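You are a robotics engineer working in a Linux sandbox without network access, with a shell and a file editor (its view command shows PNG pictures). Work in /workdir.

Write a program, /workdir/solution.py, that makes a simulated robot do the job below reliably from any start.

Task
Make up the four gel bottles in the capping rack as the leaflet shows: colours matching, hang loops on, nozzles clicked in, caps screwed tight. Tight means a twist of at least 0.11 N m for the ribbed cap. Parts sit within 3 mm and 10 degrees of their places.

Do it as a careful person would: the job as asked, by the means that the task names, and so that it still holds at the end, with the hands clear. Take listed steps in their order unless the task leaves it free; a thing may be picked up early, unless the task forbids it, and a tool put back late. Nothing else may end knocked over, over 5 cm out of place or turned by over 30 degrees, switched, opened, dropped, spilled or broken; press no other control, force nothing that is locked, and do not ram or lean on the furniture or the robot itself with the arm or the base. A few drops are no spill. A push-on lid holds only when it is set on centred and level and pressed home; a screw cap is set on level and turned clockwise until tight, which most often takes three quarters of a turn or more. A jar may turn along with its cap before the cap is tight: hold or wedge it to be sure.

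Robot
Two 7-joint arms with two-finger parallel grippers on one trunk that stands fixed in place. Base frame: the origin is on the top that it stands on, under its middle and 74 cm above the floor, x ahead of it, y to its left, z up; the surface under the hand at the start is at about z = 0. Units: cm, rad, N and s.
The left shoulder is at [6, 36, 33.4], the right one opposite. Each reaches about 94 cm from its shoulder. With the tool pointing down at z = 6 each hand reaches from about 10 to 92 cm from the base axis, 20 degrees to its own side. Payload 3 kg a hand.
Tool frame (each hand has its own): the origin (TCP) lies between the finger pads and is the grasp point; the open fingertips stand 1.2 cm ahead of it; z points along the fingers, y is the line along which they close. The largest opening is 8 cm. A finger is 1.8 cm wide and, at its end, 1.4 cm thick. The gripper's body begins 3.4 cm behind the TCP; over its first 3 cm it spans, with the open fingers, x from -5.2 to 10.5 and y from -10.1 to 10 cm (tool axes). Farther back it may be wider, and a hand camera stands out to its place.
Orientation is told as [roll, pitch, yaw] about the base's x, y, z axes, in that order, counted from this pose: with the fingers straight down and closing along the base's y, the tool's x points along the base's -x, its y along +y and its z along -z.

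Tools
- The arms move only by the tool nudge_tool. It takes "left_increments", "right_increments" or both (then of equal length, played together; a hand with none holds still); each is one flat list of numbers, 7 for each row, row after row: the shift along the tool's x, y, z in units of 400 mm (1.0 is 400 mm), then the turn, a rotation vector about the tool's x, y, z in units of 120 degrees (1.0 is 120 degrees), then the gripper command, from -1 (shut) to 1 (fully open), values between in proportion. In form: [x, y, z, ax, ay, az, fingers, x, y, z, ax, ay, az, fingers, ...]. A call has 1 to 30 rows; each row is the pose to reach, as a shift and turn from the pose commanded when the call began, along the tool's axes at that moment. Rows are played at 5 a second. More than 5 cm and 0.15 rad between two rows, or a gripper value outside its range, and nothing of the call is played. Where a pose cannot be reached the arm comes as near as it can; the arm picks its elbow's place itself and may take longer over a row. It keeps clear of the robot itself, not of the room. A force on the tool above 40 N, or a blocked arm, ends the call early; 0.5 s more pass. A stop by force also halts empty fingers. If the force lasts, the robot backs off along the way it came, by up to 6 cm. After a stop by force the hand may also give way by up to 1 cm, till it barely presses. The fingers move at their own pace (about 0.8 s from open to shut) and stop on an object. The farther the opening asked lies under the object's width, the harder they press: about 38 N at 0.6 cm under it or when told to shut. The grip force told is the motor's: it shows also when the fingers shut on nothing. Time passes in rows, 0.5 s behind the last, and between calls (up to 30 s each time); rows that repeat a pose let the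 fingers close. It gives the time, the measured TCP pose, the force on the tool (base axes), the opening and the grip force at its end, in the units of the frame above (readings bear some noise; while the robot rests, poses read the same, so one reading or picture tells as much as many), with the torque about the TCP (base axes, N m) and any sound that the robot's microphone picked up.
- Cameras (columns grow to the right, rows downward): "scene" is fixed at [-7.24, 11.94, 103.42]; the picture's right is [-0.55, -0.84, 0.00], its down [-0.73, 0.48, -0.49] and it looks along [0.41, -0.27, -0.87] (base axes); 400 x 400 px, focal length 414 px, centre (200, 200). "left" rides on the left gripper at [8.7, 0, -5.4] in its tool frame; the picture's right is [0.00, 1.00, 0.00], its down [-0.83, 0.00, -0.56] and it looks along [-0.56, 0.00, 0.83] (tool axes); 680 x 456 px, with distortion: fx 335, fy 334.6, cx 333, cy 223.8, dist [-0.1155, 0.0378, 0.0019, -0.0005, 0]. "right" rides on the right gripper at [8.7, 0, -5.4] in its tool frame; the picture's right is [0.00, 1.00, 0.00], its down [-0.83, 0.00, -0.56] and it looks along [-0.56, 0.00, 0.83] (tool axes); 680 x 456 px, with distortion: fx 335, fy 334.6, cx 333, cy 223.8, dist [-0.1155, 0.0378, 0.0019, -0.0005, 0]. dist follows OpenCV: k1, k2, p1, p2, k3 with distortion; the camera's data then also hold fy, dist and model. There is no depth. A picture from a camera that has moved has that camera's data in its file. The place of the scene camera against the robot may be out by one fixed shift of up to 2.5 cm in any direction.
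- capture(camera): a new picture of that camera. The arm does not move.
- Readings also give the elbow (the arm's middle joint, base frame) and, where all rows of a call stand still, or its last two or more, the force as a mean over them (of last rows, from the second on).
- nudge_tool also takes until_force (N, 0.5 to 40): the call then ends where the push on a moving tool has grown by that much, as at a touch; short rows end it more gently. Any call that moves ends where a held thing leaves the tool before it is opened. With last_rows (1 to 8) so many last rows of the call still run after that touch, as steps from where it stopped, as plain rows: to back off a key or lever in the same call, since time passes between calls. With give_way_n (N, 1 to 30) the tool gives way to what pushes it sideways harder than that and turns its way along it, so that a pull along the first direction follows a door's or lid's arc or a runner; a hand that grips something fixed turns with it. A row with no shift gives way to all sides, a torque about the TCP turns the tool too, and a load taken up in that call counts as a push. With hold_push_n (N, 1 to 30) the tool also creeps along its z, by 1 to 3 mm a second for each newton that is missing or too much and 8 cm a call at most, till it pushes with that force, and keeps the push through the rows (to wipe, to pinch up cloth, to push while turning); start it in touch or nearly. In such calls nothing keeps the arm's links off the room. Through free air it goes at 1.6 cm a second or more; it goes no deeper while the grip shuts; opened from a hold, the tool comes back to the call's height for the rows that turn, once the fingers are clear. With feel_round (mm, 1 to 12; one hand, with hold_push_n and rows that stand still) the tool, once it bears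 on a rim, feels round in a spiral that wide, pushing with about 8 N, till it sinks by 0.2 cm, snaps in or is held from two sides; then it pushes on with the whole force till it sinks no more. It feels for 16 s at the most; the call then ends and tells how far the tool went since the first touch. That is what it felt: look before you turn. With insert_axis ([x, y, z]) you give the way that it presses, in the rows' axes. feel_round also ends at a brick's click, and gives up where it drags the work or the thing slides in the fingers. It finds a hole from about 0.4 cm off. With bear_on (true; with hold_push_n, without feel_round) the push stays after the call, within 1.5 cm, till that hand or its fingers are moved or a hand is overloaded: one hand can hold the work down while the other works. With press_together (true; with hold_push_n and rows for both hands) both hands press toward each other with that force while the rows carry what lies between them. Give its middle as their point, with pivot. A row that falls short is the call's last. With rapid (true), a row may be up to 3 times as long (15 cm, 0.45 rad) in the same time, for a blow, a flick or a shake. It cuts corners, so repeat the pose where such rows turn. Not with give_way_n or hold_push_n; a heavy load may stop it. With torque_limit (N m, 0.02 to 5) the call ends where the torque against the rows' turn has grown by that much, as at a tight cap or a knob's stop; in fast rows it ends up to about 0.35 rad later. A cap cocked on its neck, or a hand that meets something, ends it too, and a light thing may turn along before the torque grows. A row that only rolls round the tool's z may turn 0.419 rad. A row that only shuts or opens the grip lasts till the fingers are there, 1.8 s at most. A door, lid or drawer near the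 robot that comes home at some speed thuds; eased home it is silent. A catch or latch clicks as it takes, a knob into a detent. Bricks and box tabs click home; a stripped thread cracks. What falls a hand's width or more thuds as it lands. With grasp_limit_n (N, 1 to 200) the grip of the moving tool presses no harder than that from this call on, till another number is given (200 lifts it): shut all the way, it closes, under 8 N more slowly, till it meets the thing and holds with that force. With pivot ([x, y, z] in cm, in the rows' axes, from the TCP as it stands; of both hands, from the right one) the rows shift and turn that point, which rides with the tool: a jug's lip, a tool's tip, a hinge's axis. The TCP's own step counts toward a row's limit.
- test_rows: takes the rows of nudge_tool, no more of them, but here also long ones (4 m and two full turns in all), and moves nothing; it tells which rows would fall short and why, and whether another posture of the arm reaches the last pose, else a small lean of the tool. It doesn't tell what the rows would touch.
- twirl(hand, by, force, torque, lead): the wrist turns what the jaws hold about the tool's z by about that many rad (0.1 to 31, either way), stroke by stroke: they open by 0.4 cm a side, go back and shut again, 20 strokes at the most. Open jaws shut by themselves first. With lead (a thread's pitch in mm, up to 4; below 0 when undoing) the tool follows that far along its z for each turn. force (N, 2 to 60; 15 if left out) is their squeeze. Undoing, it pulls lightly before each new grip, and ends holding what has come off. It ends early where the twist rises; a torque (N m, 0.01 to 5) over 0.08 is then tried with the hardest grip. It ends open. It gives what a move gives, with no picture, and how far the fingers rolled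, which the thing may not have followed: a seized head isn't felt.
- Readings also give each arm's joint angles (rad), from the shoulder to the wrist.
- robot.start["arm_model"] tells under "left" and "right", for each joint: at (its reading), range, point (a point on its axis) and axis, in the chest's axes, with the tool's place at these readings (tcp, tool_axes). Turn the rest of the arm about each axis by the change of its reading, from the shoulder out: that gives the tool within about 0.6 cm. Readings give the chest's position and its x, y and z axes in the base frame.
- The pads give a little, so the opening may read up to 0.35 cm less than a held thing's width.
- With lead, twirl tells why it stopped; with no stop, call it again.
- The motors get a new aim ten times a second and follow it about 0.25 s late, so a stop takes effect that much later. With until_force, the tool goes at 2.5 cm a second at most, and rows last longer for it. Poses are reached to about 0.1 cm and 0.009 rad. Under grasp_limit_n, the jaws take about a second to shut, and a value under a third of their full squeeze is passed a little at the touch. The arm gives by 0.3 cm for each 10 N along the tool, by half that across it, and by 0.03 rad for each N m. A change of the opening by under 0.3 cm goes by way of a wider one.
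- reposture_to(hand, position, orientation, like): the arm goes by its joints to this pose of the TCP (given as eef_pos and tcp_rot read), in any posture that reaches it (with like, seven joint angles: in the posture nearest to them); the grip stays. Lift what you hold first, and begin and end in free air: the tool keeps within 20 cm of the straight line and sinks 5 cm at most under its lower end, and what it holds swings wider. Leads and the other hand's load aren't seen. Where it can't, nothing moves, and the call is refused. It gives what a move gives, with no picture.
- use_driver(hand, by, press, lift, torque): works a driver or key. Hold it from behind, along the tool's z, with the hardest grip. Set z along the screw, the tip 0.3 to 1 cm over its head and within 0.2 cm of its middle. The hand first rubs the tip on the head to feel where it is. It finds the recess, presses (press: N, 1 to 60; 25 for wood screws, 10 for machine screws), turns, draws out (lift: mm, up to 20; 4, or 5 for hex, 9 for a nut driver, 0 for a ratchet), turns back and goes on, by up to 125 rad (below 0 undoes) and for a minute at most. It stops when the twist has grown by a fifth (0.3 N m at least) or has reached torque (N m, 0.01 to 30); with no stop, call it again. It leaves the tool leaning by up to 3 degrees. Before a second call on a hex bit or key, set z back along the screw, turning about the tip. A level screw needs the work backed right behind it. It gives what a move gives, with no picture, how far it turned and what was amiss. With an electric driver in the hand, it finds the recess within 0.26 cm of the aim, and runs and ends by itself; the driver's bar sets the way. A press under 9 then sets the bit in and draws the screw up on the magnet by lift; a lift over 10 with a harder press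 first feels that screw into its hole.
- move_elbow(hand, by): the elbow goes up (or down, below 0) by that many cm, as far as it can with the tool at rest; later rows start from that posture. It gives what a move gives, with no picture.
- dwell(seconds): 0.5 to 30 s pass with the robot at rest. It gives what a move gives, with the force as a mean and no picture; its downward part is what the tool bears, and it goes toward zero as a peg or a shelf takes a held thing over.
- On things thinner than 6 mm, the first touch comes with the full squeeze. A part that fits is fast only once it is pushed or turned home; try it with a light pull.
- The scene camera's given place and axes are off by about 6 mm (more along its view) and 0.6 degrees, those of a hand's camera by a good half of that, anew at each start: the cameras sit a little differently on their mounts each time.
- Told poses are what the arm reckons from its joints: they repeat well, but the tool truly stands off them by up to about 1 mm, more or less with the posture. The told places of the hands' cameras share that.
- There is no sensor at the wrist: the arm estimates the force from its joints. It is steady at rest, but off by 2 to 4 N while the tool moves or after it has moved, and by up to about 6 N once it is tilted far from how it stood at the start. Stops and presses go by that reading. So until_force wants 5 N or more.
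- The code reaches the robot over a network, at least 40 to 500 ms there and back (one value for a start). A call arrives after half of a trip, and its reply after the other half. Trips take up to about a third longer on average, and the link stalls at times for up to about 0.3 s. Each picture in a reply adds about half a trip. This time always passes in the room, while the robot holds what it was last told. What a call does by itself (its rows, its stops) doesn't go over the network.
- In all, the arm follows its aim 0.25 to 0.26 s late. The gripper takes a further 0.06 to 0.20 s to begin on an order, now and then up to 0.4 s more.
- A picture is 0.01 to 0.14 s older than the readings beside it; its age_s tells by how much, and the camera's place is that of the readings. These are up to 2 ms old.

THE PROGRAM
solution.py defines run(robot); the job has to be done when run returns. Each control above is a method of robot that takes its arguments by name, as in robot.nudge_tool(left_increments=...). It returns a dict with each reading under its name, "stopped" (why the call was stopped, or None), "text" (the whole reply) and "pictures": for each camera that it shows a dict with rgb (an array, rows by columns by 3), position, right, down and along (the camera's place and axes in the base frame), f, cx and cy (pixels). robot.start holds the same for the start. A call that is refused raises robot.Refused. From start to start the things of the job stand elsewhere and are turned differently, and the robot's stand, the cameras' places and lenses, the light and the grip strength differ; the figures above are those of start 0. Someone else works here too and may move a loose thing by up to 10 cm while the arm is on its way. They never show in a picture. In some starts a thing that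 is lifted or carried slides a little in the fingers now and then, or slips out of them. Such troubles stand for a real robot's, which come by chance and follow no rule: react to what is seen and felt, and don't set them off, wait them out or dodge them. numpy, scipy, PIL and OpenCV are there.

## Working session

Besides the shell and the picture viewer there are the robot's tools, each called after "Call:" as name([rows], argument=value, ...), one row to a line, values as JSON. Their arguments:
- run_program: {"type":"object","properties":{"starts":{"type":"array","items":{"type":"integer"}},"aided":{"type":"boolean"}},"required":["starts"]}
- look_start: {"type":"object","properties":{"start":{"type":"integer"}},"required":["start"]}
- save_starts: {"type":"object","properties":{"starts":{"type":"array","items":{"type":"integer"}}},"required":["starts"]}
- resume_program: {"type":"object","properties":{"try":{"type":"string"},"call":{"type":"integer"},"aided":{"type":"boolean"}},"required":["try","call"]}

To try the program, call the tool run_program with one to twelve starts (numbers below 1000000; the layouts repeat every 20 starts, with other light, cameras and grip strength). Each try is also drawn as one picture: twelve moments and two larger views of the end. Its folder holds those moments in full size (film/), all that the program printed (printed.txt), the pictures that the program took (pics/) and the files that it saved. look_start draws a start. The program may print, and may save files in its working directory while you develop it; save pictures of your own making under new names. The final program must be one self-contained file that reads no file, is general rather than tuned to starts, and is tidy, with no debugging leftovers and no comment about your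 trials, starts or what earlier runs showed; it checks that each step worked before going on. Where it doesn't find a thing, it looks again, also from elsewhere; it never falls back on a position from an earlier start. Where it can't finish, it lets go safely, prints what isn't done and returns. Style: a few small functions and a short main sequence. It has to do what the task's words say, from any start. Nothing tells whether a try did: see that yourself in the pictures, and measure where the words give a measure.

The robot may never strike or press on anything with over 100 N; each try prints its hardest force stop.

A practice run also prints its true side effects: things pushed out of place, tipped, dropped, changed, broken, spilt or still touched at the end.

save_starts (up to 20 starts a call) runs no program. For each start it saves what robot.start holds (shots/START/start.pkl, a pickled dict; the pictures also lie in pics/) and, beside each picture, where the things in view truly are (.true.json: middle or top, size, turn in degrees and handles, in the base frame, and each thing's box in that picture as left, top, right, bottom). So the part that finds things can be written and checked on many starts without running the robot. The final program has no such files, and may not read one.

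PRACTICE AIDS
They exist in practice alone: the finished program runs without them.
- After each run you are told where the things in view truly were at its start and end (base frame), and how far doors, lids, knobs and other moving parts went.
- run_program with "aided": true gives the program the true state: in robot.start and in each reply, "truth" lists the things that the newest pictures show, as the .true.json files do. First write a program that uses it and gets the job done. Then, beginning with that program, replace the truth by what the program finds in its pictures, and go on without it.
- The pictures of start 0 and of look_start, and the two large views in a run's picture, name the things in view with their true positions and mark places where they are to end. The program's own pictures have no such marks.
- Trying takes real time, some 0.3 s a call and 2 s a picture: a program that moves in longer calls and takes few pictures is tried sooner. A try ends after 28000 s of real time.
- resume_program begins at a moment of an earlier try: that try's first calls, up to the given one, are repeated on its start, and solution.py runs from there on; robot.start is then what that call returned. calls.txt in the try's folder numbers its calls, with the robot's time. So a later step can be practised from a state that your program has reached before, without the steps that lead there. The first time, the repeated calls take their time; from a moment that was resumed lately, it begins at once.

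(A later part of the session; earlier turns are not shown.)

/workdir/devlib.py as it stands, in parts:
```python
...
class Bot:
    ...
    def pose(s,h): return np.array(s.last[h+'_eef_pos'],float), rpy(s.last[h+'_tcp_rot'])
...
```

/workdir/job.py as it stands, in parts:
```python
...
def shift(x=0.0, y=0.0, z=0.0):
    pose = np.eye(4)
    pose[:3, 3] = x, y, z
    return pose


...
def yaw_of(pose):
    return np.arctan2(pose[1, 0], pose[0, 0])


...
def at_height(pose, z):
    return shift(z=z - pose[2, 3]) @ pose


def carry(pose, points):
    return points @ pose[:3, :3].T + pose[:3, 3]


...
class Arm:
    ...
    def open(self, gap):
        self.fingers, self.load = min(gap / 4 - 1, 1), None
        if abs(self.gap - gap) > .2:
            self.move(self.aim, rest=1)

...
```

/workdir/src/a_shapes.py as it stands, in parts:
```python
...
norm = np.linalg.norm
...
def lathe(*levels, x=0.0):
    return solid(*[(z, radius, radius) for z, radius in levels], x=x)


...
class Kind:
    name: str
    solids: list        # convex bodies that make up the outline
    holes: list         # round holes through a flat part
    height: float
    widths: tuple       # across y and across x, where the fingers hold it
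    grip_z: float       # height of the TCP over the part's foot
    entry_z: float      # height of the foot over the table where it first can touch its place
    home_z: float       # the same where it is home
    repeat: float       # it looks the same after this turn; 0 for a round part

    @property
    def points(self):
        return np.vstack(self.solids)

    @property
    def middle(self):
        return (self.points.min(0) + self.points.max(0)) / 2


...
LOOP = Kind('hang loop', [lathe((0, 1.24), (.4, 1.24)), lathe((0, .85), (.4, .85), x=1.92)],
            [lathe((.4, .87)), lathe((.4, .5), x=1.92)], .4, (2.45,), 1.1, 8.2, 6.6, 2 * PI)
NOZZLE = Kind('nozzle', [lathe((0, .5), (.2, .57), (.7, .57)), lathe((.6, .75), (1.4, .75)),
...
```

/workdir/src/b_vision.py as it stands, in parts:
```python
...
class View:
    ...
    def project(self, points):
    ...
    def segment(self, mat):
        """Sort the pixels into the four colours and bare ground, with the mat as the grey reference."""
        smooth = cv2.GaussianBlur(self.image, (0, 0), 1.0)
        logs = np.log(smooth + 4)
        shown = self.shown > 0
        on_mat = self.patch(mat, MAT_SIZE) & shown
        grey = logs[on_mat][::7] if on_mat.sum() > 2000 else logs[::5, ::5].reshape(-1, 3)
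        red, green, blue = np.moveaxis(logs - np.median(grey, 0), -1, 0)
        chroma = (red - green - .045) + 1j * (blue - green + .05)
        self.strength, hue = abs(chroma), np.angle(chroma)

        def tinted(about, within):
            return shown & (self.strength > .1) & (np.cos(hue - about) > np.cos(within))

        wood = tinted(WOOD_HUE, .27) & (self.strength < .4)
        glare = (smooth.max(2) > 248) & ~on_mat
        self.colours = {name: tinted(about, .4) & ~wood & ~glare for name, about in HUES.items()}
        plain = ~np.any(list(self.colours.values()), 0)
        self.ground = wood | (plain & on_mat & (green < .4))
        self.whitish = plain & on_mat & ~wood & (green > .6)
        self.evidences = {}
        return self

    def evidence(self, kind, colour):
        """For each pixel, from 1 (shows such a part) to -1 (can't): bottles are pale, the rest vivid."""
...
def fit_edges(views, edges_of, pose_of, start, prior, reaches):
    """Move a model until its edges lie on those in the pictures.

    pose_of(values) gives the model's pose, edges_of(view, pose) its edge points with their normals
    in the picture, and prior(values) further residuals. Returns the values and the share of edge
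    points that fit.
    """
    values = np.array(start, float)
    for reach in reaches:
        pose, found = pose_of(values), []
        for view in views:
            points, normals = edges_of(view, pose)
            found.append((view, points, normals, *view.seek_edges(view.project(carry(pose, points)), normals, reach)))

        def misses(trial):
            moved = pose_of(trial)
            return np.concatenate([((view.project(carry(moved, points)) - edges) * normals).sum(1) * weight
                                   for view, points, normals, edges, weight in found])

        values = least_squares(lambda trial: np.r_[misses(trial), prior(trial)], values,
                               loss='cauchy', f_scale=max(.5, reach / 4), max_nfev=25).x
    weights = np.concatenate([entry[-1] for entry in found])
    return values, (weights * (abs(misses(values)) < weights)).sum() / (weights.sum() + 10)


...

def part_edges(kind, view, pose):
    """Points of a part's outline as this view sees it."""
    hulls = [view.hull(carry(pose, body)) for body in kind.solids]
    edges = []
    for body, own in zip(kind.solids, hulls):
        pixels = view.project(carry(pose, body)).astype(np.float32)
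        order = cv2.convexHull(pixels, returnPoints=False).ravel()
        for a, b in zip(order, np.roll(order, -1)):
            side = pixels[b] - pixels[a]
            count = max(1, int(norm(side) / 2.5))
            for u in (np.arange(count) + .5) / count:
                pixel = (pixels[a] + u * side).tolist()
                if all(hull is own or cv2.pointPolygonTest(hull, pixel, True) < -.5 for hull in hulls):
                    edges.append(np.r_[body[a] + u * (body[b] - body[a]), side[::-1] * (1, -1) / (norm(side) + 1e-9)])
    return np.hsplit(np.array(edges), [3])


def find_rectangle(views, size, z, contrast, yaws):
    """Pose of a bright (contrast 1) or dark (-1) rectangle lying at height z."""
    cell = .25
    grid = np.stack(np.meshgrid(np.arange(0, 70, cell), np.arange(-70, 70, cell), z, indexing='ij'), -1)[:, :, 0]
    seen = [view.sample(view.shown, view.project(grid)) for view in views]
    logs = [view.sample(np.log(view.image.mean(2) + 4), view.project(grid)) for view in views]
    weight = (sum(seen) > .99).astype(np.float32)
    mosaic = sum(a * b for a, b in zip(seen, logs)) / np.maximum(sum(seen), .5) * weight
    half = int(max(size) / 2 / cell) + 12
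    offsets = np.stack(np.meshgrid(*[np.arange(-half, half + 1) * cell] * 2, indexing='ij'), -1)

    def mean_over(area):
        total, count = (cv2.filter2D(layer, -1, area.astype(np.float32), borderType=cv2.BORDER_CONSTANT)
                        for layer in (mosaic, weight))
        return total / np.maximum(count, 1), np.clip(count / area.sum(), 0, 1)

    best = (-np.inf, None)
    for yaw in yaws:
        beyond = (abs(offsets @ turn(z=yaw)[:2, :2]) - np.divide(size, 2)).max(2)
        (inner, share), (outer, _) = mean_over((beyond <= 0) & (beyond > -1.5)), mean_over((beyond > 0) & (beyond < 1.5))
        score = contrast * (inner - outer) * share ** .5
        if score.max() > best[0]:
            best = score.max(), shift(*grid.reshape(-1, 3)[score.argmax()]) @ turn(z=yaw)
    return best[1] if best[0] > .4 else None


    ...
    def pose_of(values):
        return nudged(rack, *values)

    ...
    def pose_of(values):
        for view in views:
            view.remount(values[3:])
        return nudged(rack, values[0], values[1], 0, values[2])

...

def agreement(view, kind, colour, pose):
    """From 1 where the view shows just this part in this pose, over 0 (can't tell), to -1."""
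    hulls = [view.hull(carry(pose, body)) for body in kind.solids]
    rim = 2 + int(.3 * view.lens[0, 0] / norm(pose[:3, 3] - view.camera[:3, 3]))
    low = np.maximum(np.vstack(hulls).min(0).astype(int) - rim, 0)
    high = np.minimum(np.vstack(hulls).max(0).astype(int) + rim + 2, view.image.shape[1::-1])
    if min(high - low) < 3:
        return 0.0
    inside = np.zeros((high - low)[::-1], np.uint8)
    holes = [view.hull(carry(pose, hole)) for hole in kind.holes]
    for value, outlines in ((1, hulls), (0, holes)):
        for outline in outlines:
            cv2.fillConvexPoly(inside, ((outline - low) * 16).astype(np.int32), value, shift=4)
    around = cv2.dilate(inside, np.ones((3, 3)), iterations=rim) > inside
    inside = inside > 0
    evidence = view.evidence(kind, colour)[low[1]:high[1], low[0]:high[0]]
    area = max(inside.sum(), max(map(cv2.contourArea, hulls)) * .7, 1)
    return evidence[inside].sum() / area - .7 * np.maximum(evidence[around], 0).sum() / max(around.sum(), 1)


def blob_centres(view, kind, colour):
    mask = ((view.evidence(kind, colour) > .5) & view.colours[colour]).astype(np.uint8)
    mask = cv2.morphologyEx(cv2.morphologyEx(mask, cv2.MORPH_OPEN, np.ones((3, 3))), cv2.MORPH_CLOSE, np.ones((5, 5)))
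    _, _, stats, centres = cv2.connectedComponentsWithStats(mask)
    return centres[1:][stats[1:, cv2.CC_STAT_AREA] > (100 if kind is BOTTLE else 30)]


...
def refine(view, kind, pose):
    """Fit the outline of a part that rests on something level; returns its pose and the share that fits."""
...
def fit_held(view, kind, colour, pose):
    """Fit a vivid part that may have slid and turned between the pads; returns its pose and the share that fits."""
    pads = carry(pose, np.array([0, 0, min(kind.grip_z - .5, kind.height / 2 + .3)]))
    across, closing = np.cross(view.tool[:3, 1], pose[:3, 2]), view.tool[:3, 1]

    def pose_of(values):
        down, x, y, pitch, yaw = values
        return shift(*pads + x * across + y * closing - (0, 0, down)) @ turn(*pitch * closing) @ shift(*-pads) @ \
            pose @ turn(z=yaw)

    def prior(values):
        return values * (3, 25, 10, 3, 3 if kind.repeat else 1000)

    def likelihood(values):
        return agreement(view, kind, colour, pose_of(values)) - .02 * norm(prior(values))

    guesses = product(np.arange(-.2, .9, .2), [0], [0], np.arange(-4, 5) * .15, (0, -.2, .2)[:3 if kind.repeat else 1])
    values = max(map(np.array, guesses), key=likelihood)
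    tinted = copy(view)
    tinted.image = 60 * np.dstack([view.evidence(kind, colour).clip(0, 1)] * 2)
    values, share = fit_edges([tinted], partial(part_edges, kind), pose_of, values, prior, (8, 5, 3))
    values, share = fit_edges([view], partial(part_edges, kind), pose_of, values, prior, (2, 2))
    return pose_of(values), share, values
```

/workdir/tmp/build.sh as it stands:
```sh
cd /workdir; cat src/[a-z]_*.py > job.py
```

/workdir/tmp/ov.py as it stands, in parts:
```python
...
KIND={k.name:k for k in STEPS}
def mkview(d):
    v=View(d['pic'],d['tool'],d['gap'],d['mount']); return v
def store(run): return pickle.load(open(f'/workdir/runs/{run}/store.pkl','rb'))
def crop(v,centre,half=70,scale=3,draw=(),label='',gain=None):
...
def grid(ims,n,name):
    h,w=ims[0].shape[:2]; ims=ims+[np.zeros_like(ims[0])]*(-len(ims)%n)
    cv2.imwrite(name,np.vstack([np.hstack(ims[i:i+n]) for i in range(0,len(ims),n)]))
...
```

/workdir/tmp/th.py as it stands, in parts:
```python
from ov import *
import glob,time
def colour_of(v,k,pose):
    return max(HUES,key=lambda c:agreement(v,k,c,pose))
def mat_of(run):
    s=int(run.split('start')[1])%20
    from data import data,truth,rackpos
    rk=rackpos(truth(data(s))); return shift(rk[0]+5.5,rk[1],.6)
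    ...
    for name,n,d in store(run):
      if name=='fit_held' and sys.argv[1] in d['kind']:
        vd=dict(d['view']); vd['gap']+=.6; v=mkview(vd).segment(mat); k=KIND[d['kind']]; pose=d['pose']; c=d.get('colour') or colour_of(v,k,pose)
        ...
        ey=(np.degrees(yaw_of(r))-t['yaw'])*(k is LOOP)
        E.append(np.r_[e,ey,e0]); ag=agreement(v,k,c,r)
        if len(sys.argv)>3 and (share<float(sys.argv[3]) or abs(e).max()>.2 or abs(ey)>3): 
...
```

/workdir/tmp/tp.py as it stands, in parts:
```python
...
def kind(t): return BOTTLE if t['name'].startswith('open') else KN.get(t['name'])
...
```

View /workdir/tmp/a.png

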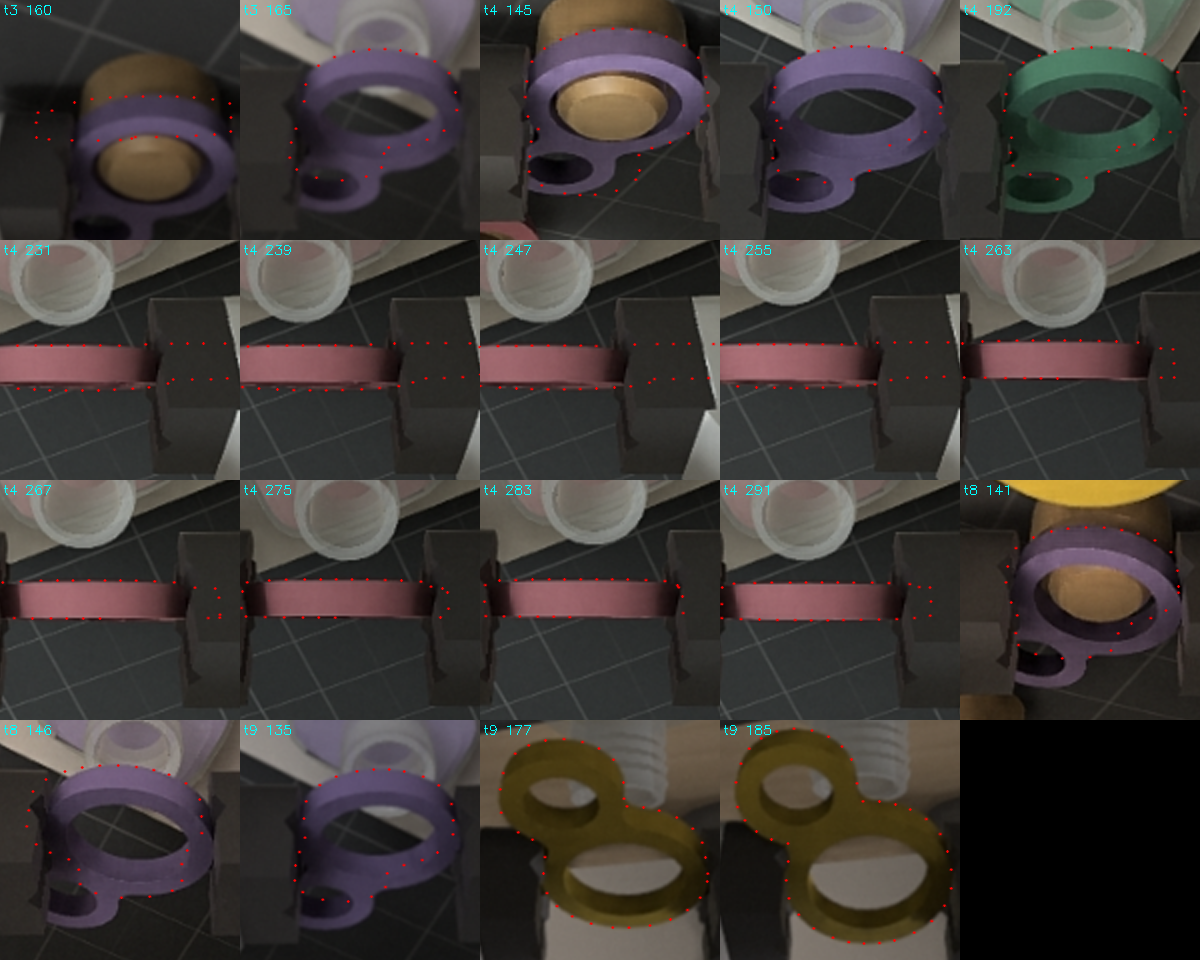

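```bash
cd /workdir/tmp; cat > the.py <<'E'
from th import *
ims=[]
for spec in sys.argv[1:]:
  run,n0=spec.split(':')
  for name,n,d in store(run):
    if name=='fit_held' and n==int(n0):
        vd=dict(d['view']); vd['gap']+=.6; v=mkview(vd).segment(mat_of(run)); k=KIND[d['kind']]; pose=d['pose']; c=colour_of(v,k,pose); mid=carry(pose,k.middle)
        ims.append(crop(v,mid,60,2,[],f'{run[-2:]} {n}'))
        w=copy(v); w.image=np.dstack([v.strength*400]*3).clip(0,255); ims.append(crop(w,mid,60,2))
        w.image=np.dstack([v.evidence(k,c)*120+128]*2+[v.shown*128]); ims.append(crop(w,mid,60,2))
grid(ims,6,'a.png')
E
python3 the.py 023_start3:160 023_start3:165 023_start4:150 023_start4:192 023_start8:141 023_start8:146
```

```text
(no output)
```

View /workdir/tmp/a.png

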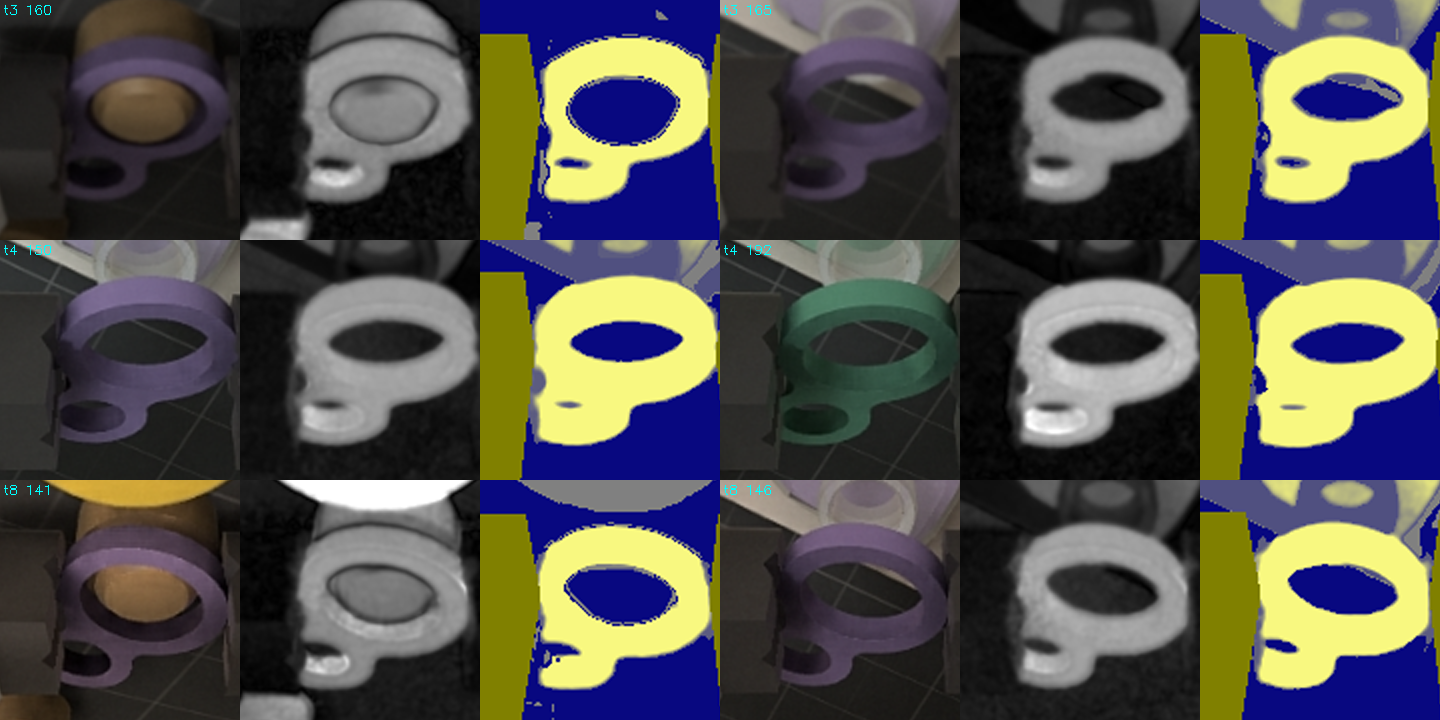

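```bash
cd /workdir; python3 - <<'E'
p='src/a_shapes.py'; s=open(p).read()
s=s.replace("[lathe((.4, .87)), lathe((.4, .5), x=1.92)], .4, (2.45,), 1.1,","[[lathe((z, radius), x=x) for z in (0, .4)] for x, radius in ((0, .87), (1.92, .5))],\n            .4, (2.45,), .7,")
s=s.replace("# round holes through a flat part","# both rims of each hole through a flat part")
open(p,'w').write(s)
p='src/b_vision.py'; s=open(p).read()
s=s.replace('''        chroma = (red - green - .045) + 1j * (blue - green + .05)
        self.strength, hue = abs(chroma), np.angle(chroma)
''','''        self.chroma = np.dstack([red - green - .045, blue - green + .05])
        self.strength, hue = norm(self.chroma, axis=2), np.arctan2(self.chroma[..., 1], self.chroma[..., 0])
''')
old=s[s.index("def part_edges("):s.index("def find_rectangle(")]
s=s.replace(old,'''def part_edges(kind, view, pose):
    """Points of a part's outline as this view sees it, with their normals in the picture."""
    edges = []
    for group, inside in [(kind.solids, -1)] + [(rims, 1) for rims in kind.holes]:
        hulls = [view.hull(carry(pose, body)) for body in group]
        for body, own in zip(group, hulls):
            pixels = view.project(carry(pose, body)).astype(np.float32)
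            order = cv2.convexHull(pixels, returnPoints=False).ravel()
            for a, b in zip(order, np.roll(order, -1)):
                side = pixels[b] - pixels[a]
                count = max(1, int(norm(side) / 2.5))
                for u in (np.arange(count) + .5) / count:
                    pixel = (pixels[a] + u * side).tolist()
                    if all(hull is own or inside * cv2.pointPolygonTest(hull, pixel, True) > 2 + 1.5 * inside
                           for hull in hulls):
                        edges.append([*body[a] + u * (body[b] - body[a]), *side[::-1] * (1, -1) / (norm(side) + 1e-9)])
    return np.hsplit(np.array(edges), [3])


''')
old=s[s.index("    inside = np.zeros((high - low)"):s.index("    evidence = view.evidence(kind, colour)[low")]
s=s.replace(old,'''
    def filled(outline):
        blank = np.zeros((high - low)[::-1], np.uint8)
        return cv2.fillConvexPoly(blank, ((outline - low) * 16).astype(np.int32), 1, shift=4) > 0

    inside = np.any([filled(hull) for hull in hulls], 0)
    for rims in kind.holes:
        inside &= ~np.all([filled(view.hull(carry(pose, rim))) for rim in rims], 0)
    around = cv2.dilate(np.uint8(inside), np.ones((3, 3)), iterations=margin) > inside
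''').replace("    rim = 2 + int(.3","    margin = 2 + int(.3").replace(".astype(int) - rim, 0)",".astype(int) - margin, 0)").replace(".astype(int) + rim + 2,",".astype(int) + margin + 2,")
old=s[s.index("    tinted = copy(view)"):]
s=s.replace(old,'''    tinted = copy(view)
    tinted.image = 80 * view.chroma
    values, share = fit_edges([tinted], partial(part_edges, kind), pose_of, values, prior, (8, 5, 3))
    if RGB:
        values, share = fit_edges([view], partial(part_edges, kind), pose_of, values, prior, (2, 2))
    return pose_of(values), share, values


RGB = True
''')
open(p,'w').write(s)
E
sh tmp/build.sh; cd tmp; sed -i "s/vd\['gap'\]+=.6; //; s/^import glob,time/import glob,time,os,job; job.RGB=not os.environ.get('NORGB')/" th.py; NORGB=1 python3 th.py loop 023;  python3 th.py loop 023 .6
```

```text
52 median [-0.07 -0.    0.06  0.42  0.    0.01 -0.09] mad [0.19 0.09 0.14 2.09 0.1  0.07 0.08]
_start3 118 val [0.02 0.23 0.09] [-1. -0.] sh 0.70 ag 0.61 err [ 0.22  0.06 -0.12] yaw -2.3 | before [-0.01 -0.03 -0.1 ] 0.17s
_start3 160 val [0.67 0.   0.44] [ 33. -26.] sh 0.47 ag 0.44 err [-0.25  0.1  -1.03] yaw -30.2 | before [ 0.09  0.07 -0.1 ] 0.15s
_start4 129 val [0.08 0.34 0.08] [-1. -2.] sh 0.71 ag 0.57 err [ 0.34  0.01 -0.17] yaw -3.3 | before [-0.   -0.04 -0.1 ] 0.16s
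_start4 145 val [-0.06  0.    0.09] [ 1. 15.] sh 0.62 ag 0.34 err [-0.05  0.32 -0.05] yaw 16.4 | before [ 0.01  0.04 -0.1 ] 0.17s
_start4 166 val [0.1  0.01 0.05] [9. 3.] sh 0.66 ag 0.18 err [ 0.01  0.05 -0.32] yaw 3.2 | before [ 0.01 -0.04 -0.1 ] 0.12s
_start4 187 val [-0.15 -0.    0.04] [1. 9.] sh 0.67 ag 0.49 err [-0.04  0.11  0.04] yaw 8.3 | before [-0.01 -0.05 -0.1 ] 0.15s
_start4 231 val [-0.45 -0.    0.01] [31. -6.] sh 0.77 ag 0.73 err [-0.21  0.1   0.04] yaw -2.2 | before [ 0.01  0.07 -0.09] 0.17s
_start4 239 val [-0.41 -0.   -0.  ] [ 31. -31.] sh 0.76 ag 0.73 err [-0.25 -0.22  0.08] yaw -43.2 | before [0.09 0.08 0.01] 0.14s
_start4 255 val [-0.43 -0.    0.  ] [ 30. -27.] sh 0.73 ag 0.73 err [-0.25 -0.21  0.13] yaw -36.7 | before [0.05 0.03 0.05] 0.11s
_start4 263 val [-0.44 -0.   -0.  ] [ 31. -11.] sh 0.72 ag 0.77 err [-0.2   0.03  0.06] yaw -10.9 | before [ 0.04  0.08 -0.06] 0.14s
_start4 267 val [-0.49 -0.   -0.  ] [31.  1.] sh 0.75 ag 0.71 err [-0.2   0.16  0.19] yaw 5.7 | before [ 0.02  0.06 -0.02] 0.10s
_start4 275 val [-0.45 -0.    0.01] [ 30. -23.] sh 0.71 ag 0.76 err [-0.21 -0.17  0.06] yaw -30.0 | before [ 0.06  0.02 -0.04] 0.14s
_start4 283 val [-0.51 -0.    0.  ] [ 30. -20.] sh 0.74 ag 0.75 err [-0.28 -0.11  0.2 ] yaw -27.0 | before [-0.01  0.05  0.03] 0.16s
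_start8 120 val [-0.02  0.19 -0.05] [-1.  2.] sh 0.72 ag 0.65 err [ 0.23 -0.12 -0.17] yaw 2.6 | before [ 0.04 -0.1  -0.2 ] 0.11s
_start8 141 val [ 0.47 -0.   -0.01] [36. -8.] sh 0.47 ag 0.48 err [-0.19 -0.15 -1.04] yaw -6.5 | before [-0.08  0.01 -0.2 ] 0.15s
_start8 146 val [0.85 0.   0.02] [35. 21.] sh 0.39 ag 0.62 err [-0.49  0.09 -1.38] yaw 26.4 | before [-0.15 -0.06 -0.15] 0.11s
_start8 223 val [ 0.83 -0.   -0.07] [35.  7.] sh 0.31 ag 0.69 err [-0.01 -0.03 -1.26] yaw 8.4 | before [ 0.14 -0.05  0.  ] 0.11s
_start9 130 val [0.65 0.   0.51] [ 33. -23.] sh 0.51 ag 0.44 err [-0.45  0.08 -1.02] yaw -24.3 | before [-0.1  -0.04 -0.1 ] 0.17s
_start9 177 val [0.   0.01 0.04] [-1.  2.] sh 0.86 ag 0.79 err [-0.24  0.03  0.02] yaw 0.7 | before [-0.21  0.03  0.02] 0.12s
_start9 185 val [-0.15  0.06  0.06] [-14.   9.] sh 0.83 ag 0.73 err [-0.33  0.05 -0.02] yaw 2.6 | before [-0.18 -0.07 -0.09] 0.17s
52 median [ 0.    0.03 -0.04 -0.36  0.    0.01 -0.09] mad [0.12 0.08 0.11 1.62 0.1  0.07 0.08]
```

```bash
cd /workdir; python3 - <<'E'
p='src/b_vision.py'; s=open(p).read()
old=s[s.index("def agreement("):s.index("def blob_centres(")]
s=s.replace(old,'''def silhouette(view, kind, pose, margin):
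    """A window of the picture round a part, the part's mask in it, and its whole area."""
    hulls = [view.hull(carry(pose, body)) for body in kind.solids]
    size = np.array(view.image.shape[1::-1])
    low = np.clip(np.vstack(hulls).min(0).astype(int) - margin, 0, size - 1)
    high = np.clip(np.vstack(hulls).max(0).astype(int) + margin + 2, low + 1, size)

    def filled(outline):
        blank = np.zeros((high - low)[::-1], np.uint8)
        return cv2.fillConvexPoly(blank, ((outline - low) * 16).astype(np.int32), 1, shift=4) > 0

    inside = np.any([filled(hull) for hull in hulls], 0)
    for rims in kind.holes:
        inside &= ~np.all([filled(view.hull(carry(pose, rim))) for rim in rims], 0)
    return np.s_[low[1]:high[1], low[0]:high[0]], inside, max(inside.sum(), .7 * max(map(cv2.contourArea, hulls)), 1)


def agreement(view, kind, colour, pose):
    """From 1 where the view shows just this part in this pose, over 0 (can't tell), to -1."""
    margin = 2 + int(.3 * view.lens[0, 0] / norm(pose[:3, 3] - view.camera[:3, 3]))
    window, inside, area = silhouette(view, kind, pose, margin)
    around = cv2.dilate(np.uint8(inside), np.ones((3, 3)), iterations=margin) > inside
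    evidence = view.evidence(kind, colour)[window]
    return evidence[inside].sum() / area - .7 * np.maximum(evidence[around], 0).sum() / max(around.sum(), 10)


''')
s=s.replace('''    def likelihood(values):
        return agreement(view, kind, colour, pose_of(values)) - .02 * norm(prior(values))
''','''    def likelihood(values):
        window, inside, _ = silhouette(view, kind, pose_of(values), 0)
        return votes[window][inside].sum() - 20 * norm(prior(values))

    votes = 2 * view.evidence(kind, colour).clip(0, 1) - view.shown''')
open(p,'w').write(s)
E
sh tmp/build.sh; cd tmp; sed -i "s/if name=='fit_held' and sys.argv\[1\] in d\['kind'\]:/if name=='fit_held' and sys.argv[1] in d['kind'] and d['pose'][2,3]>3:/" th.py; NORGB=1 python3 th.py loop 023;  python3 th.py loop 023 .6
```

```text
34 median [-0.04  0.03  0.06  1.24  0.    0.02 -0.04] mad [0.16 0.11 0.24 1.74 0.11 0.06 0.09]
_start4 231 val [-0.43  0.    0.01] [32. -6.] sh 0.76 ag 0.74 err [-0.22  0.1   0.02] yaw -2.0 | before [ 0.01  0.07 -0.09] 0.19s
_start4 239 val [-0.45  0.    0.25] [34. 46.] sh 0.66 ag 0.50 err [-0.12  0.88  0.53] yaw 46.5 | before [0.09 0.08 0.01] 0.14s
_start4 247 val [-0.44  0.   -0.  ] [32. -1.] sh 0.80 ag 0.69 err [-0.19  0.08  0.09] yaw 4.4 | before [ 0.04 -0.   -0.05] 0.12s
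_start4 255 val [-0.43 -0.    0.39] [34. 21.] sh 0.62 ag 0.55 err [-0.02  0.74  0.31] yaw 28.3 | before [0.05 0.03 0.05] 0.11s
_start4 263 val [-0.42 -0.    0.  ] [32. 15.] sh 0.80 ag 0.65 err [-0.17  0.35  0.15] yaw 20.9 | before [ 0.04  0.08 -0.06] 0.13s
_start4 267 val [-0.48 -0.   -0.01] [31. 38.] sh 0.79 ag 0.54 err [-0.24  0.55  0.45] yaw 38.7 | before [ 0.02  0.06 -0.02] 0.12s
_start4 275 val [-0.42 -0.   -0.  ] [31. 39.] sh 0.81 ag 0.55 err [-0.2   0.52  0.38] yaw 39.6 | before [ 0.06  0.02 -0.04] 0.17s
_start4 283 val [-0.47 -0.   -0.  ] [31. 32.] sh 0.81 ag 0.56 err [-0.25  0.49  0.44] yaw 33.8 | before [-0.01  0.05  0.03] 0.17s
_start4 291 val [-0.42 -0.    0.02] [32. 19.] sh 0.84 ag 0.64 err [-0.11  0.3   0.21] yaw 23.6 | before [ 0.09 -0.04 -0.03] 0.15s
_start8 146 val [ 0.09  0.42 -0.14] [ 1. -2.] sh 0.58 ag 0.62 err [ 0.26 -0.03 -0.41] yaw 5.5 | before [-0.15 -0.06 -0.15] 0.17s
_start9 177 val [0.   0.01 0.04] [-1.  2.] sh 0.86 ag 0.79 err [-0.24  0.03  0.02] yaw 0.7 | before [-0.21  0.03  0.02] 0.15s
_start9 185 val [-0.15  0.07  0.06] [-14.   9.] sh 0.82 ag 0.73 err [-0.34  0.05 -0.03] yaw 2.6 | before [-0.18 -0.07 -0.09] 0.14s
34 median [-0.01  0.04 -0.02 -0.11  0.    0.02 -0.04] mad [0.11 0.07 0.13 1.35 0.11 0.06 0.09]
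```

```bash
cd /workdir; python3 - <<'E'
p='src/b_vision.py'; s=open(p).read()
s=s.replace('''        values = least_squares(lambda trial: np.r_[misses(trial), prior(trial)], values,
                               loss='cauchy', f_scale=max(.5, reach / 4), max_nfev=25).x
''','''        def residuals(trial):
            scale = max(.5, reach / 4)
            miss = misses(trial) / scale
            return np.r_[scale * np.sign(miss) * np.sqrt(np.log1p(miss ** 2)), prior(trial)]

        values = least_squares(residuals, values, max_nfev=25).x
''')
s=s.replace("values * (3, 25, 10, 3, 3 if kind.repeat else 1000)","values * (3, 40, 10, 3, 3 if kind.repeat else 1000)")
open(p,'w').write(s)
E
sh tmp/build.sh; cd tmp; sed -i 's/E.append(np.r_\[e,ey,e0\])/E.append(np.r_[e,ey,e0,val[0],np.degrees(val[3])])/' th.py; for k in loop nozzle cap; do echo $k; NORGB=1 python3 th.py $k 023;  python3 th.py $k 023 .6 | grep -v "start4 2[3-9]"; done
```

```text
loop
34 median [-0.05  0.03  0.1   1.2   0.    0.02 -0.04 -0.2   1.01] mad [0.14 0.1  0.17 1.28 0.11 0.06 0.09 0.29 4.07]
_start8 146 val [-0.49  0.01 -0.08] [ 3. -4.] sh 0.43 ag 0.60 err [-0.12 -0.19  0.32] yaw 3.2 | before [-0.15 -0.06 -0.15] 0.15s
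_start8 167 val [ 0.84 -0.03 -0.03] [-0. -0.] sh 0.62 ag 0.86 err [ 0.18 -0.   -0.46] yaw -0.6 | before [0.21 0.03 0.36] 0.20s
_start8 173 val [ 0.64 -0.02 -0.01] [18. -1.] sh 0.83 ag 0.88 err [ 0.22 -0.01 -0.34] yaw -1.3 | before [0.36 0.01 0.5 ] 0.16s
_start8 179 val [ 0.49 -0.01 -0.02] [19. -0.] sh 0.85 ag 0.86 err [ 0.13 -0.04 -0.3 ] yaw -0.4 | before [ 0.28 -0.01  0.4 ] 0.12s
_start8 187 val [ 0.5  -0.02  0.01] [13.  1.] sh 0.87 ag 0.87 err [ 0.17  0.03 -0.3 ] yaw -0.3 | before [0.28 0.02 0.35] 0.12s
_start8 201 val [ 0.41 -0.01 -0.05] [4. 1.] sh 0.85 ag 0.87 err [ 0.08 -0.08 -0.21] yaw 0.1 | before [ 0.12 -0.04  0.24] 0.11s
_start9 177 val [-0.    0.    0.04] [-1.  2.] sh 0.86 ag 0.79 err [-0.24  0.02  0.02] yaw 0.7 | before [-0.21  0.03  0.02] 0.15s
_start9 185 val [-0.19  0.01  0.06] [-13.   9.] sh 0.84 ag 0.73 err [-0.28  0.02 -0.01] yaw 2.3 | before [-0.18 -0.07 -0.09] 0.14s
34 median [-0.04  0.03  0.07  0.32  0.    0.02 -0.04 -0.19  1.18] mad [0.14 0.1  0.12 1.35 0.11 0.06 0.09 0.31 3.94]
nozzle
16 median [ 0.   -0.04 -0.03  0.   -0.01 -0.04 -0.01  0.02 -7.44] mad [0.13 0.07 0.04 0.   0.09 0.05 0.04 0.06 1.38]
_start3 208 val [ 0.01 -0.    0.06] [-6.  0.] sh 0.57 ag 0.76 err [ 0.02  0.12 -0.04] yaw -0.0 | before [-0.01  0.06 -0.04] 0.10s
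_start3 263 val [-0.12  0.   -0.02] [-8.  0.] sh 0.58 ag 0.72 err [0.13 0.04 0.03] yaw 0.0 | before [ 0.18  0.01 -0.09] 0.06s
_start4 377 val [-0.09  0.    0.01] [-7.  0.] sh 0.56 ag 0.71 err [ 0.11 -0.07  0.04] yaw 0.0 | before [ 0.15 -0.07 -0.05] 0.06s
_start9 211 val [-0.05  0.    0.03] [-4.  0.] sh 0.70 ag 0.75 err [-0.21 -0.1  -0.03] yaw 0.0 | before [-0.19 -0.07 -0.08] 0.07s
_start9 229 val [0.03 0.   0.01] [-3.  0.] sh 0.72 ag 0.71 err [-0.24 -0.14 -0.03] yaw -0.0 | before [-0.22 -0.13  0.  ] 0.08s
16 median [ 0.01 -0.04  0.01  0.   -0.01 -0.04 -0.01 -0.01 -3.59] mad [0.13 0.07 0.04 0.   0.09 0.05 0.04 0.08 1.13]
cap
26 median [-0.02 -0.02  0.02  0.   -0.03 -0.02 -0.05 -0.07  0.  ] mad [0.07 0.07 0.06 0.   0.07 0.06 0.04 0.03 1.03]
26 median [-0.01 -0.02  0.02  0.   -0.03 -0.02 -0.05 -0.08  1.16] mad [0.07 0.06 0.04 0.   0.07 0.06 0.04 0.04 1.58]
```

```bash
cd /workdir; python3 - <<'E'
p='src/b_vision.py'; s=open(p).read()
s=s.replace("shift(*pads + x * across + y * closing - (0, 0, down))","shift(*pads + x * across + y * closing - down * pose[:3, 2])")
open(p,'w').write(s)
E
sh tmp/build.sh; cd tmp; NORGB=1 python3 th.py loop 023 1 | grep -v "start4 2[3-9]" | cut -c1-110 > o1;  python3 th.py loop 023 1 | grep -v "start4 2[3-9]" | cut -c13-130 > o2; paste o1 o2 | sed 's/sh [0-9.]* ag [0-9.]*//; s/| before[^v]*val/ || /'
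```

```text
_start3 123 val [-0.17 -0.01  0.08] [0. 0.]  err [-0.08  0.04  0.11] yaw -1.5  ||  [-0.13  0.    0.07] [0. 1.] sh 0.80 ag 0.81 err [-0.08  0.03  0.06] yaw -0.9 | before [-0.13 -0.05 -0.05] 0.10s
_start3 144 val [-0.09 -0.    0.08] [-0. -0.]  err [0.03 0.03 0.02] yaw -0.5  ||  [-0.06 -0.    0.07] [-0. -0.] sh 0.75 ag 0.78 err [ 0.01  0.01 -0.01] yaw -0.5 | before [-0.01 -0.05 -0.07] 0.12s
_start3 165 val [-0.13  0.    0.06] [0. 1.]  err [0.01 0.14 0.  ] yaw 2.0  ||  [-0.12  0.    0.08] [-0. -1.] sh 0.79 ag 0.74 err [-0.    0.13  0.  ] yaw -0.4 | before [-0.01  0.05 -0.11] 0.14s
_start3 186 val [-0.02 -0.    0.02] [-1. -1.]  err [-0.03  0.06  0.03] yaw 0.4  ||  [0.   0.01 0.01] [-0. -0.] sh 0.73 ag 0.80 err [-0.03  0.05  0.  ] yaw 0.6 | before [-0.04  0.05  0.01] 0.12s
_start4 150 val [-0.13 -0.01  0.02] [-0.  1.]  err [-0.04  0.06  0.08] yaw 1.1  ||  [-0.1   0.01  0.03] [-0. -1.] sh 0.83 ag 0.74 err [-0.04  0.05  0.05] yaw -0.8 | before [-0.07  0.01 -0.05] 0.10s
_start4 171 val [-0.1  -0.01  0.02] [0. 1.]  err [-0.01  0.09  0.07] yaw 1.3  ||  [-0.07  0.    0.04] [-0. -1.] sh 0.81 ag 0.81 err [-0.02  0.08  0.05] yaw -0.0 | before [-0.05  0.05 -0.02] 0.11s
_start4 192 val [-0.15 -0.    0.05] [-0.  2.]  err [-0.04 -0.01  0.1 ] yaw 1.4  ||  [-0.13  0.01  0.07] [-0. -0.] sh 0.80 ag 0.75 err [-0.04 -0.01  0.08] yaw -0.7 | before [-0.06 -0.1  -0.04] 0.11s
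_start4 215 val [-0.22  0.    0.  ] [-26.  -4.]  err [ 0.05  0.04 -0.01] yaw 0.9  ||  [-0.21 -0.    0.  ] [-27.  -4.] sh 0.71 ag 0.77 err [ 0.04  0.05 -0.01] yaw 1.2 | before [-0.08  0.15 -0.52] 0.14s
_start4 223 val [-0.26 -0.    0.03] [-21.  -4.]  err [0.08 0.07 0.07] yaw 0.6  ||  [-0.23  0.    0.02] [-21.  -4.] sh 0.77 ag 0.75 err [0.08 0.07 0.05] yaw 1.2 | before [-0.07  0.16 -0.42] 0.15s
_start4 319 val [-0.19 -0.01  0.04] [-0.  1.]  err [0.06 0.01 0.09] yaw 0.3  ||  [-0.17  0.01  0.07] [1. 0.] sh 0.77 ag 0.82 err [0.06 0.02 0.05] yaw -0.9 | before [-0.   -0.05 -0.09] 0.17s
_start8 125 val [-0.18 -0.01 -0.02] [-0.  1.]  err [ 0.07  0.   -0.01] yaw 2.5  ||  [-0.15  0.   -0.02] [-0.  1.] sh 0.72 ag 0.79 err [ 0.07 -0.   -0.04] yaw 2.0 | before [ 0.01  0.01 -0.19] 0.16s
_start8 146 val [-0.3   0.01 -0.06] [ 2. -4.]  err [-0.02 -0.1   0.12] yaw 3.9  ||  [-0.29  0.   -0.1 ] [ 3. -3.] sh 0.50 ag 0.61 err [-0.01 -0.14  0.1 ] yaw 3.9 | before [-0.15 -0.06 -0.15] 0.20s
_start8 167 val [ 0.51 -0.   -0.04] [1. 1.]  err [ 0.   -0.01 -0.12] yaw 0.5  ||  [ 0.51 -0.01 -0.02] [ 2. -0.] sh 0.73 ag 0.85 err [-0.01 -0.   -0.13] yaw -0.4 | before [0.21 0.03 0.36] 0.11s
_start8 173 val [ 0.37 -0.   -0.01] [19.  0.]  err [ 0.08 -0.01 -0.06] yaw -0.4  ||  [ 0.39 -0.   -0.01] [19. -0.] sh 0.88 ag 0.86 err [ 0.07 -0.02 -0.07] yaw -0.7 | before [0.36 0.01 0.5 ] 0.13s
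_start8 179 val [ 0.29 -0.   -0.02] [19.  0.]  err [ 0.03 -0.04 -0.09] yaw 0.5  ||  [ 0.31 -0.   -0.01] [19. -0.] sh 0.87 ag 0.84 err [ 0.02 -0.04 -0.1 ] yaw -0.4 | before [ 0.28 -0.01  0.4 ] 0.11s
_start8 187 val [ 0.3  -0.    0.01] [14.  1.]  err [ 0.06  0.03 -0.09] yaw 0.5  ||  [ 0.32 -0.    0.02] [14.  1.] sh 0.88 ag 0.86 err [ 0.06  0.03 -0.11] yaw -0.4 | before [0.28 0.02 0.35] 0.16s
_start8 195 val [ 0.2 -0.  -0. ] [4. 1.]  err [ 0.05 -0.04 -0.04] yaw 0.2  ||  [ 0.21 -0.    0.01] [5. 0.] sh 0.80 ag 0.84 err [ 0.04 -0.03 -0.05] yaw -0.5 | before [ 0.15 -0.05  0.2 ] 0.15s
_start8 201 val [ 0.23 -0.   -0.05] [5. 1.]  err [-0.   -0.08 -0.03] yaw 0.4  ||  [ 0.25 -0.   -0.04] [5. 1.] sh 0.89 ag 0.86 err [-0.01 -0.07 -0.05] yaw -0.3 | before [ 0.12 -0.04  0.24] 0.16s
_start8 207 val [ 0.19 -0.   -0.03] [5. 1.]  err [-0.02 -0.   -0.01] yaw 0.6  ||  [ 0.21  0.   -0.03] [5. 1.] sh 0.87 ag 0.84 err [-0.02 -0.   -0.03] yaw 0.3 | before [0.09 0.02 0.23] 0.11s
_start8 228 val [ 0.   -0.   -0.01] [-1.  0.]  err [ 0.08 -0.06 -0.05] yaw 0.1  ||  [ 0.02 -0.    0.02] [-1. -0.] sh 0.84 ag 0.79 err [ 0.07 -0.04 -0.07] yaw -0.2 | before [ 0.08 -0.06 -0.07] 0.13s
_start9 114 val [-0.1   0.01 -0.05] [ 1. -3.]  err [-0.16 -0.06 -0.02] yaw 0.3  ||  [-0.08  0.01 -0.04] [ 1. -4.] sh 0.72 ag 0.76 err [-0.15 -0.07 -0.03] yaw -0.7 | before [-0.13  0.03 -0.1 ] 0.14s
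_start9 135 val [-0.11  0.    0.01] [-1. -1.]  err [-0.01 -0.02  0.  ] yaw 1.3  ||  [-0.11  0.    0.  ] [-1. -3.] sh 0.84 ag 0.71 err [-0.   -0.06  0.01] yaw -0.5 | before [-0.05 -0.04 -0.11] 0.20s
_start9 156 val [-0.12 -0.01 -0.02] [-1. -1.]  err [ 0.04  0.02 -0.05] yaw 0.2  ||  [-0.09  0.    0.01] [-1. -2.] sh 0.83 ag 0.82 err [ 0.04  0.03 -0.08] yaw -0.7 | before [-0.01  0.05 -0.19] 0.15s
_start9 177 val [0.03 0.03 0.08] [0. 4.]  err [-0.28  0.02  0.01] yaw 2.1  ||  [-0.    0.01  0.04] [-1.  2.] sh 0.86 ag 0.79 err [-0.24  0.02  0.02] yaw 0.7 | before [-0.21  0.03  0.02] 0.16s
_start9 185 val [-0.22  0.03  0.12] [-12.  10.]  err [-0.25 -0.04  0.03] yaw 3.7  ||  [-0.22  0.02  0.06] [-13.   8.] sh 0.77 ag 0.72 err [-0.21 -0.02  0.02] yaw 1.7 | before [-0.18 -0.07 -0.09] 0.14s
34 median [-0.02  0.03  0.03  1.19  0.    0.02 -0.04 -0.14  1.05] mad [0.09 0.09 0.08 1.44 0.11 0.06 0.09 0.2 	0.01  0.03 -0.01  0.16  0.    0.02 -0.04 -0.12  1.16] mad [0.08 0.07 0.08 1.35 0.11 0.06 0.09 0.2  5.19]
```

```bash
cd /workdir/tmp; cat > ovn.py <<'E'
from th import *
ims=[]
for run in sys.argv[2:]:
  for name,n,d in store(run):
    if name=='fit_held' and sys.argv[1] in d['kind'] and d['pose'][2,3]>3:
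        v=mkview(d['view']); k=KIND[d['kind']]; pose=d['pose']
        ims.append(crop(v,carry(pose,k.middle),45,4,[(carry(pose,part_edges(k,v,pose)[0])[::2],(0,0,255))],f'{run[-2:]} {n}',gain=1.4))
grid(ims[:8],4,'a.png')
E
python3 ovn.py nozzle 023_start4 023_start8
```

```text
(no output)
```

View /workdir/tmp/a.png

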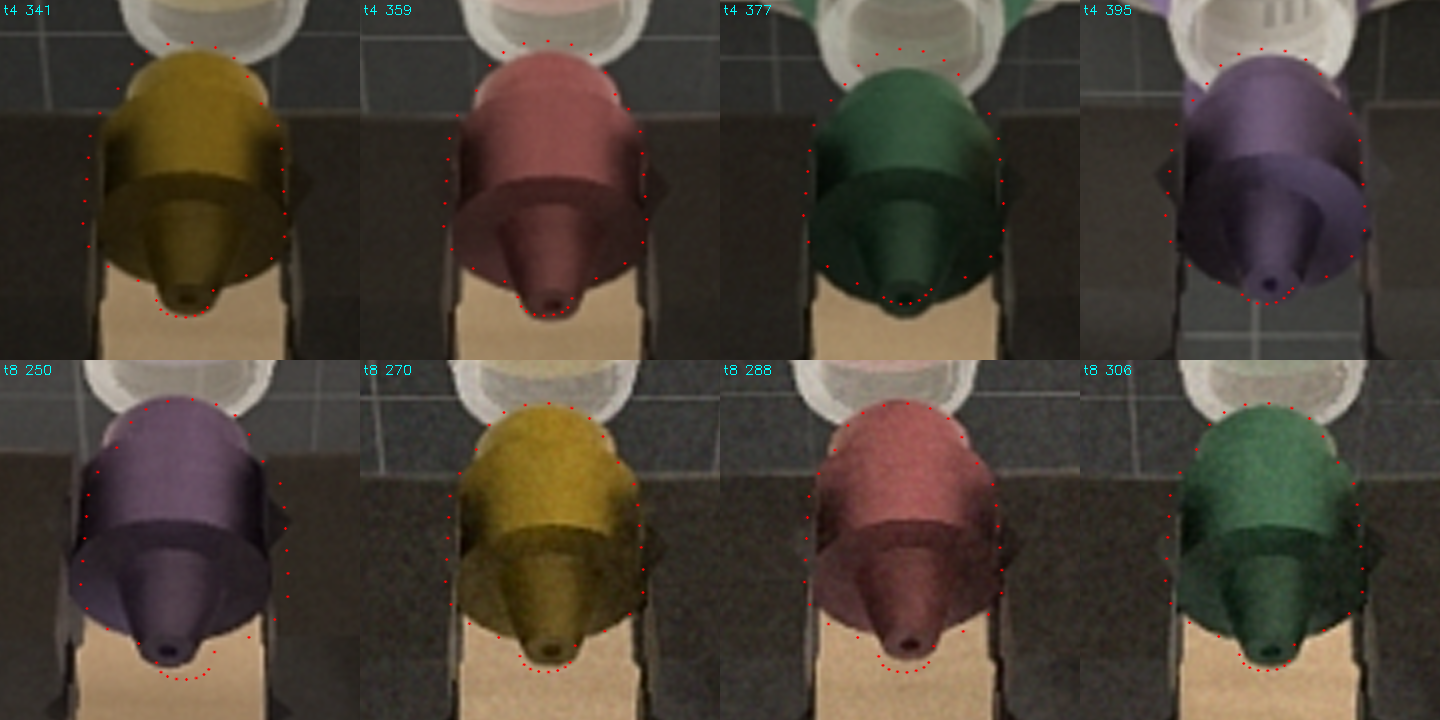

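```bash
cd /workdir/tmp; cat > tc.py <<'E'
from th import *
ims=[]
for run in sorted(glob.glob('/workdir/runs/'+sys.argv[1]+'*')):
  run=run.split('/')[-1]; mat=mat_of(run); out={}
  for name,n,d in store(run):
    if name=='check':
        v=mkview(d['view']).segment(mat); k=KIND[d['kind']]; pose=d['pose']; c=d['colour']
        if k is CAP and d['homing']: pose=at_height(pose,6.95)
        ag=agreement(v,k,c,pose); r,sh=refine(v,k,pose)
        out.setdefault(k.name,[]).append(f'{ag:.2f}/{sh:.2f}'+(f'/{np.degrees(yaw_of(r)):.0f}' if k is LOOP else ''))
        if sys.argv[2] in run: ims.append(crop(v,carry(pose,k.middle),70,2,[(carry(pose,part_edges(k,v,pose)[0])[::3],(0,0,255))],f'{run[-2:]} {n}'))
  print(run,out)
grid(ims[:16],4,'a.png')
E
python3 tc.py 023 start9
```

```text
023_start3 {'bottle': ['0.32/0.52', '0.46/0.59', '0.49/0.60', '0.44/0.42'], 'hang loop': ['0.51/0.61/4', '0.36/0.69/2', '0.45/0.60/1', '0.44/0.54/2'], 'nozzle': ['0.67/0.59', '0.57/0.53', '0.64/0.62', '0.65/0.65'], 'cap': ['0.81/0.59', '0.81/0.65', '0.81/0.62', '0.79/0.69']}
023_start4 {'bottle': ['0.32/0.55', '0.50/0.56', '0.47/0.48', '0.51/0.50'], 'hang loop': ['0.44/0.39/0', '0.36/0.69/2', '0.46/0.75/2', '0.90/0.68/2', '0.43/0.48/4'], 'nozzle': ['0.69/0.52', '0.82/0.54', '0.77/0.60', '0.58/0.65'], 'cap': ['0.83/0.69', '0.82/0.58', '0.77/0.63', '0.75/0.58']}
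023_start8 {'bottle': ['0.41/0.62', '0.49/0.68', '0.42/0.55', '0.48/0.52'], 'hang loop': ['0.52/0.42/2', '0.36/0.43/-5', '0.13/0.46/-2', '0.39/0.70/2'], 'nozzle': ['0.81/0.58', '0.80/0.52', '0.83/0.57', '0.78/0.56'], 'cap': ['0.78/0.54', '0.76/0.65', '0.79/0.65', '0.81/0.67']}
023_start9 {'bottle': ['0.52/0.57', '0.49/0.55', '0.44/0.57', '0.29/0.60'], 'hang loop': ['0.40/0.60/-2', '0.43/0.69/-0', '-0.41/0.33/-12', '0.47/0.45/8'], 'nozzle': ['0.65/0.60', '0.72/0.55', '0.75/0.54', '0.71/0.63'], 'cap': ['0.88/0.55', '0.78/0.58', '0.76/0.66', '0.77/0.42']}
```

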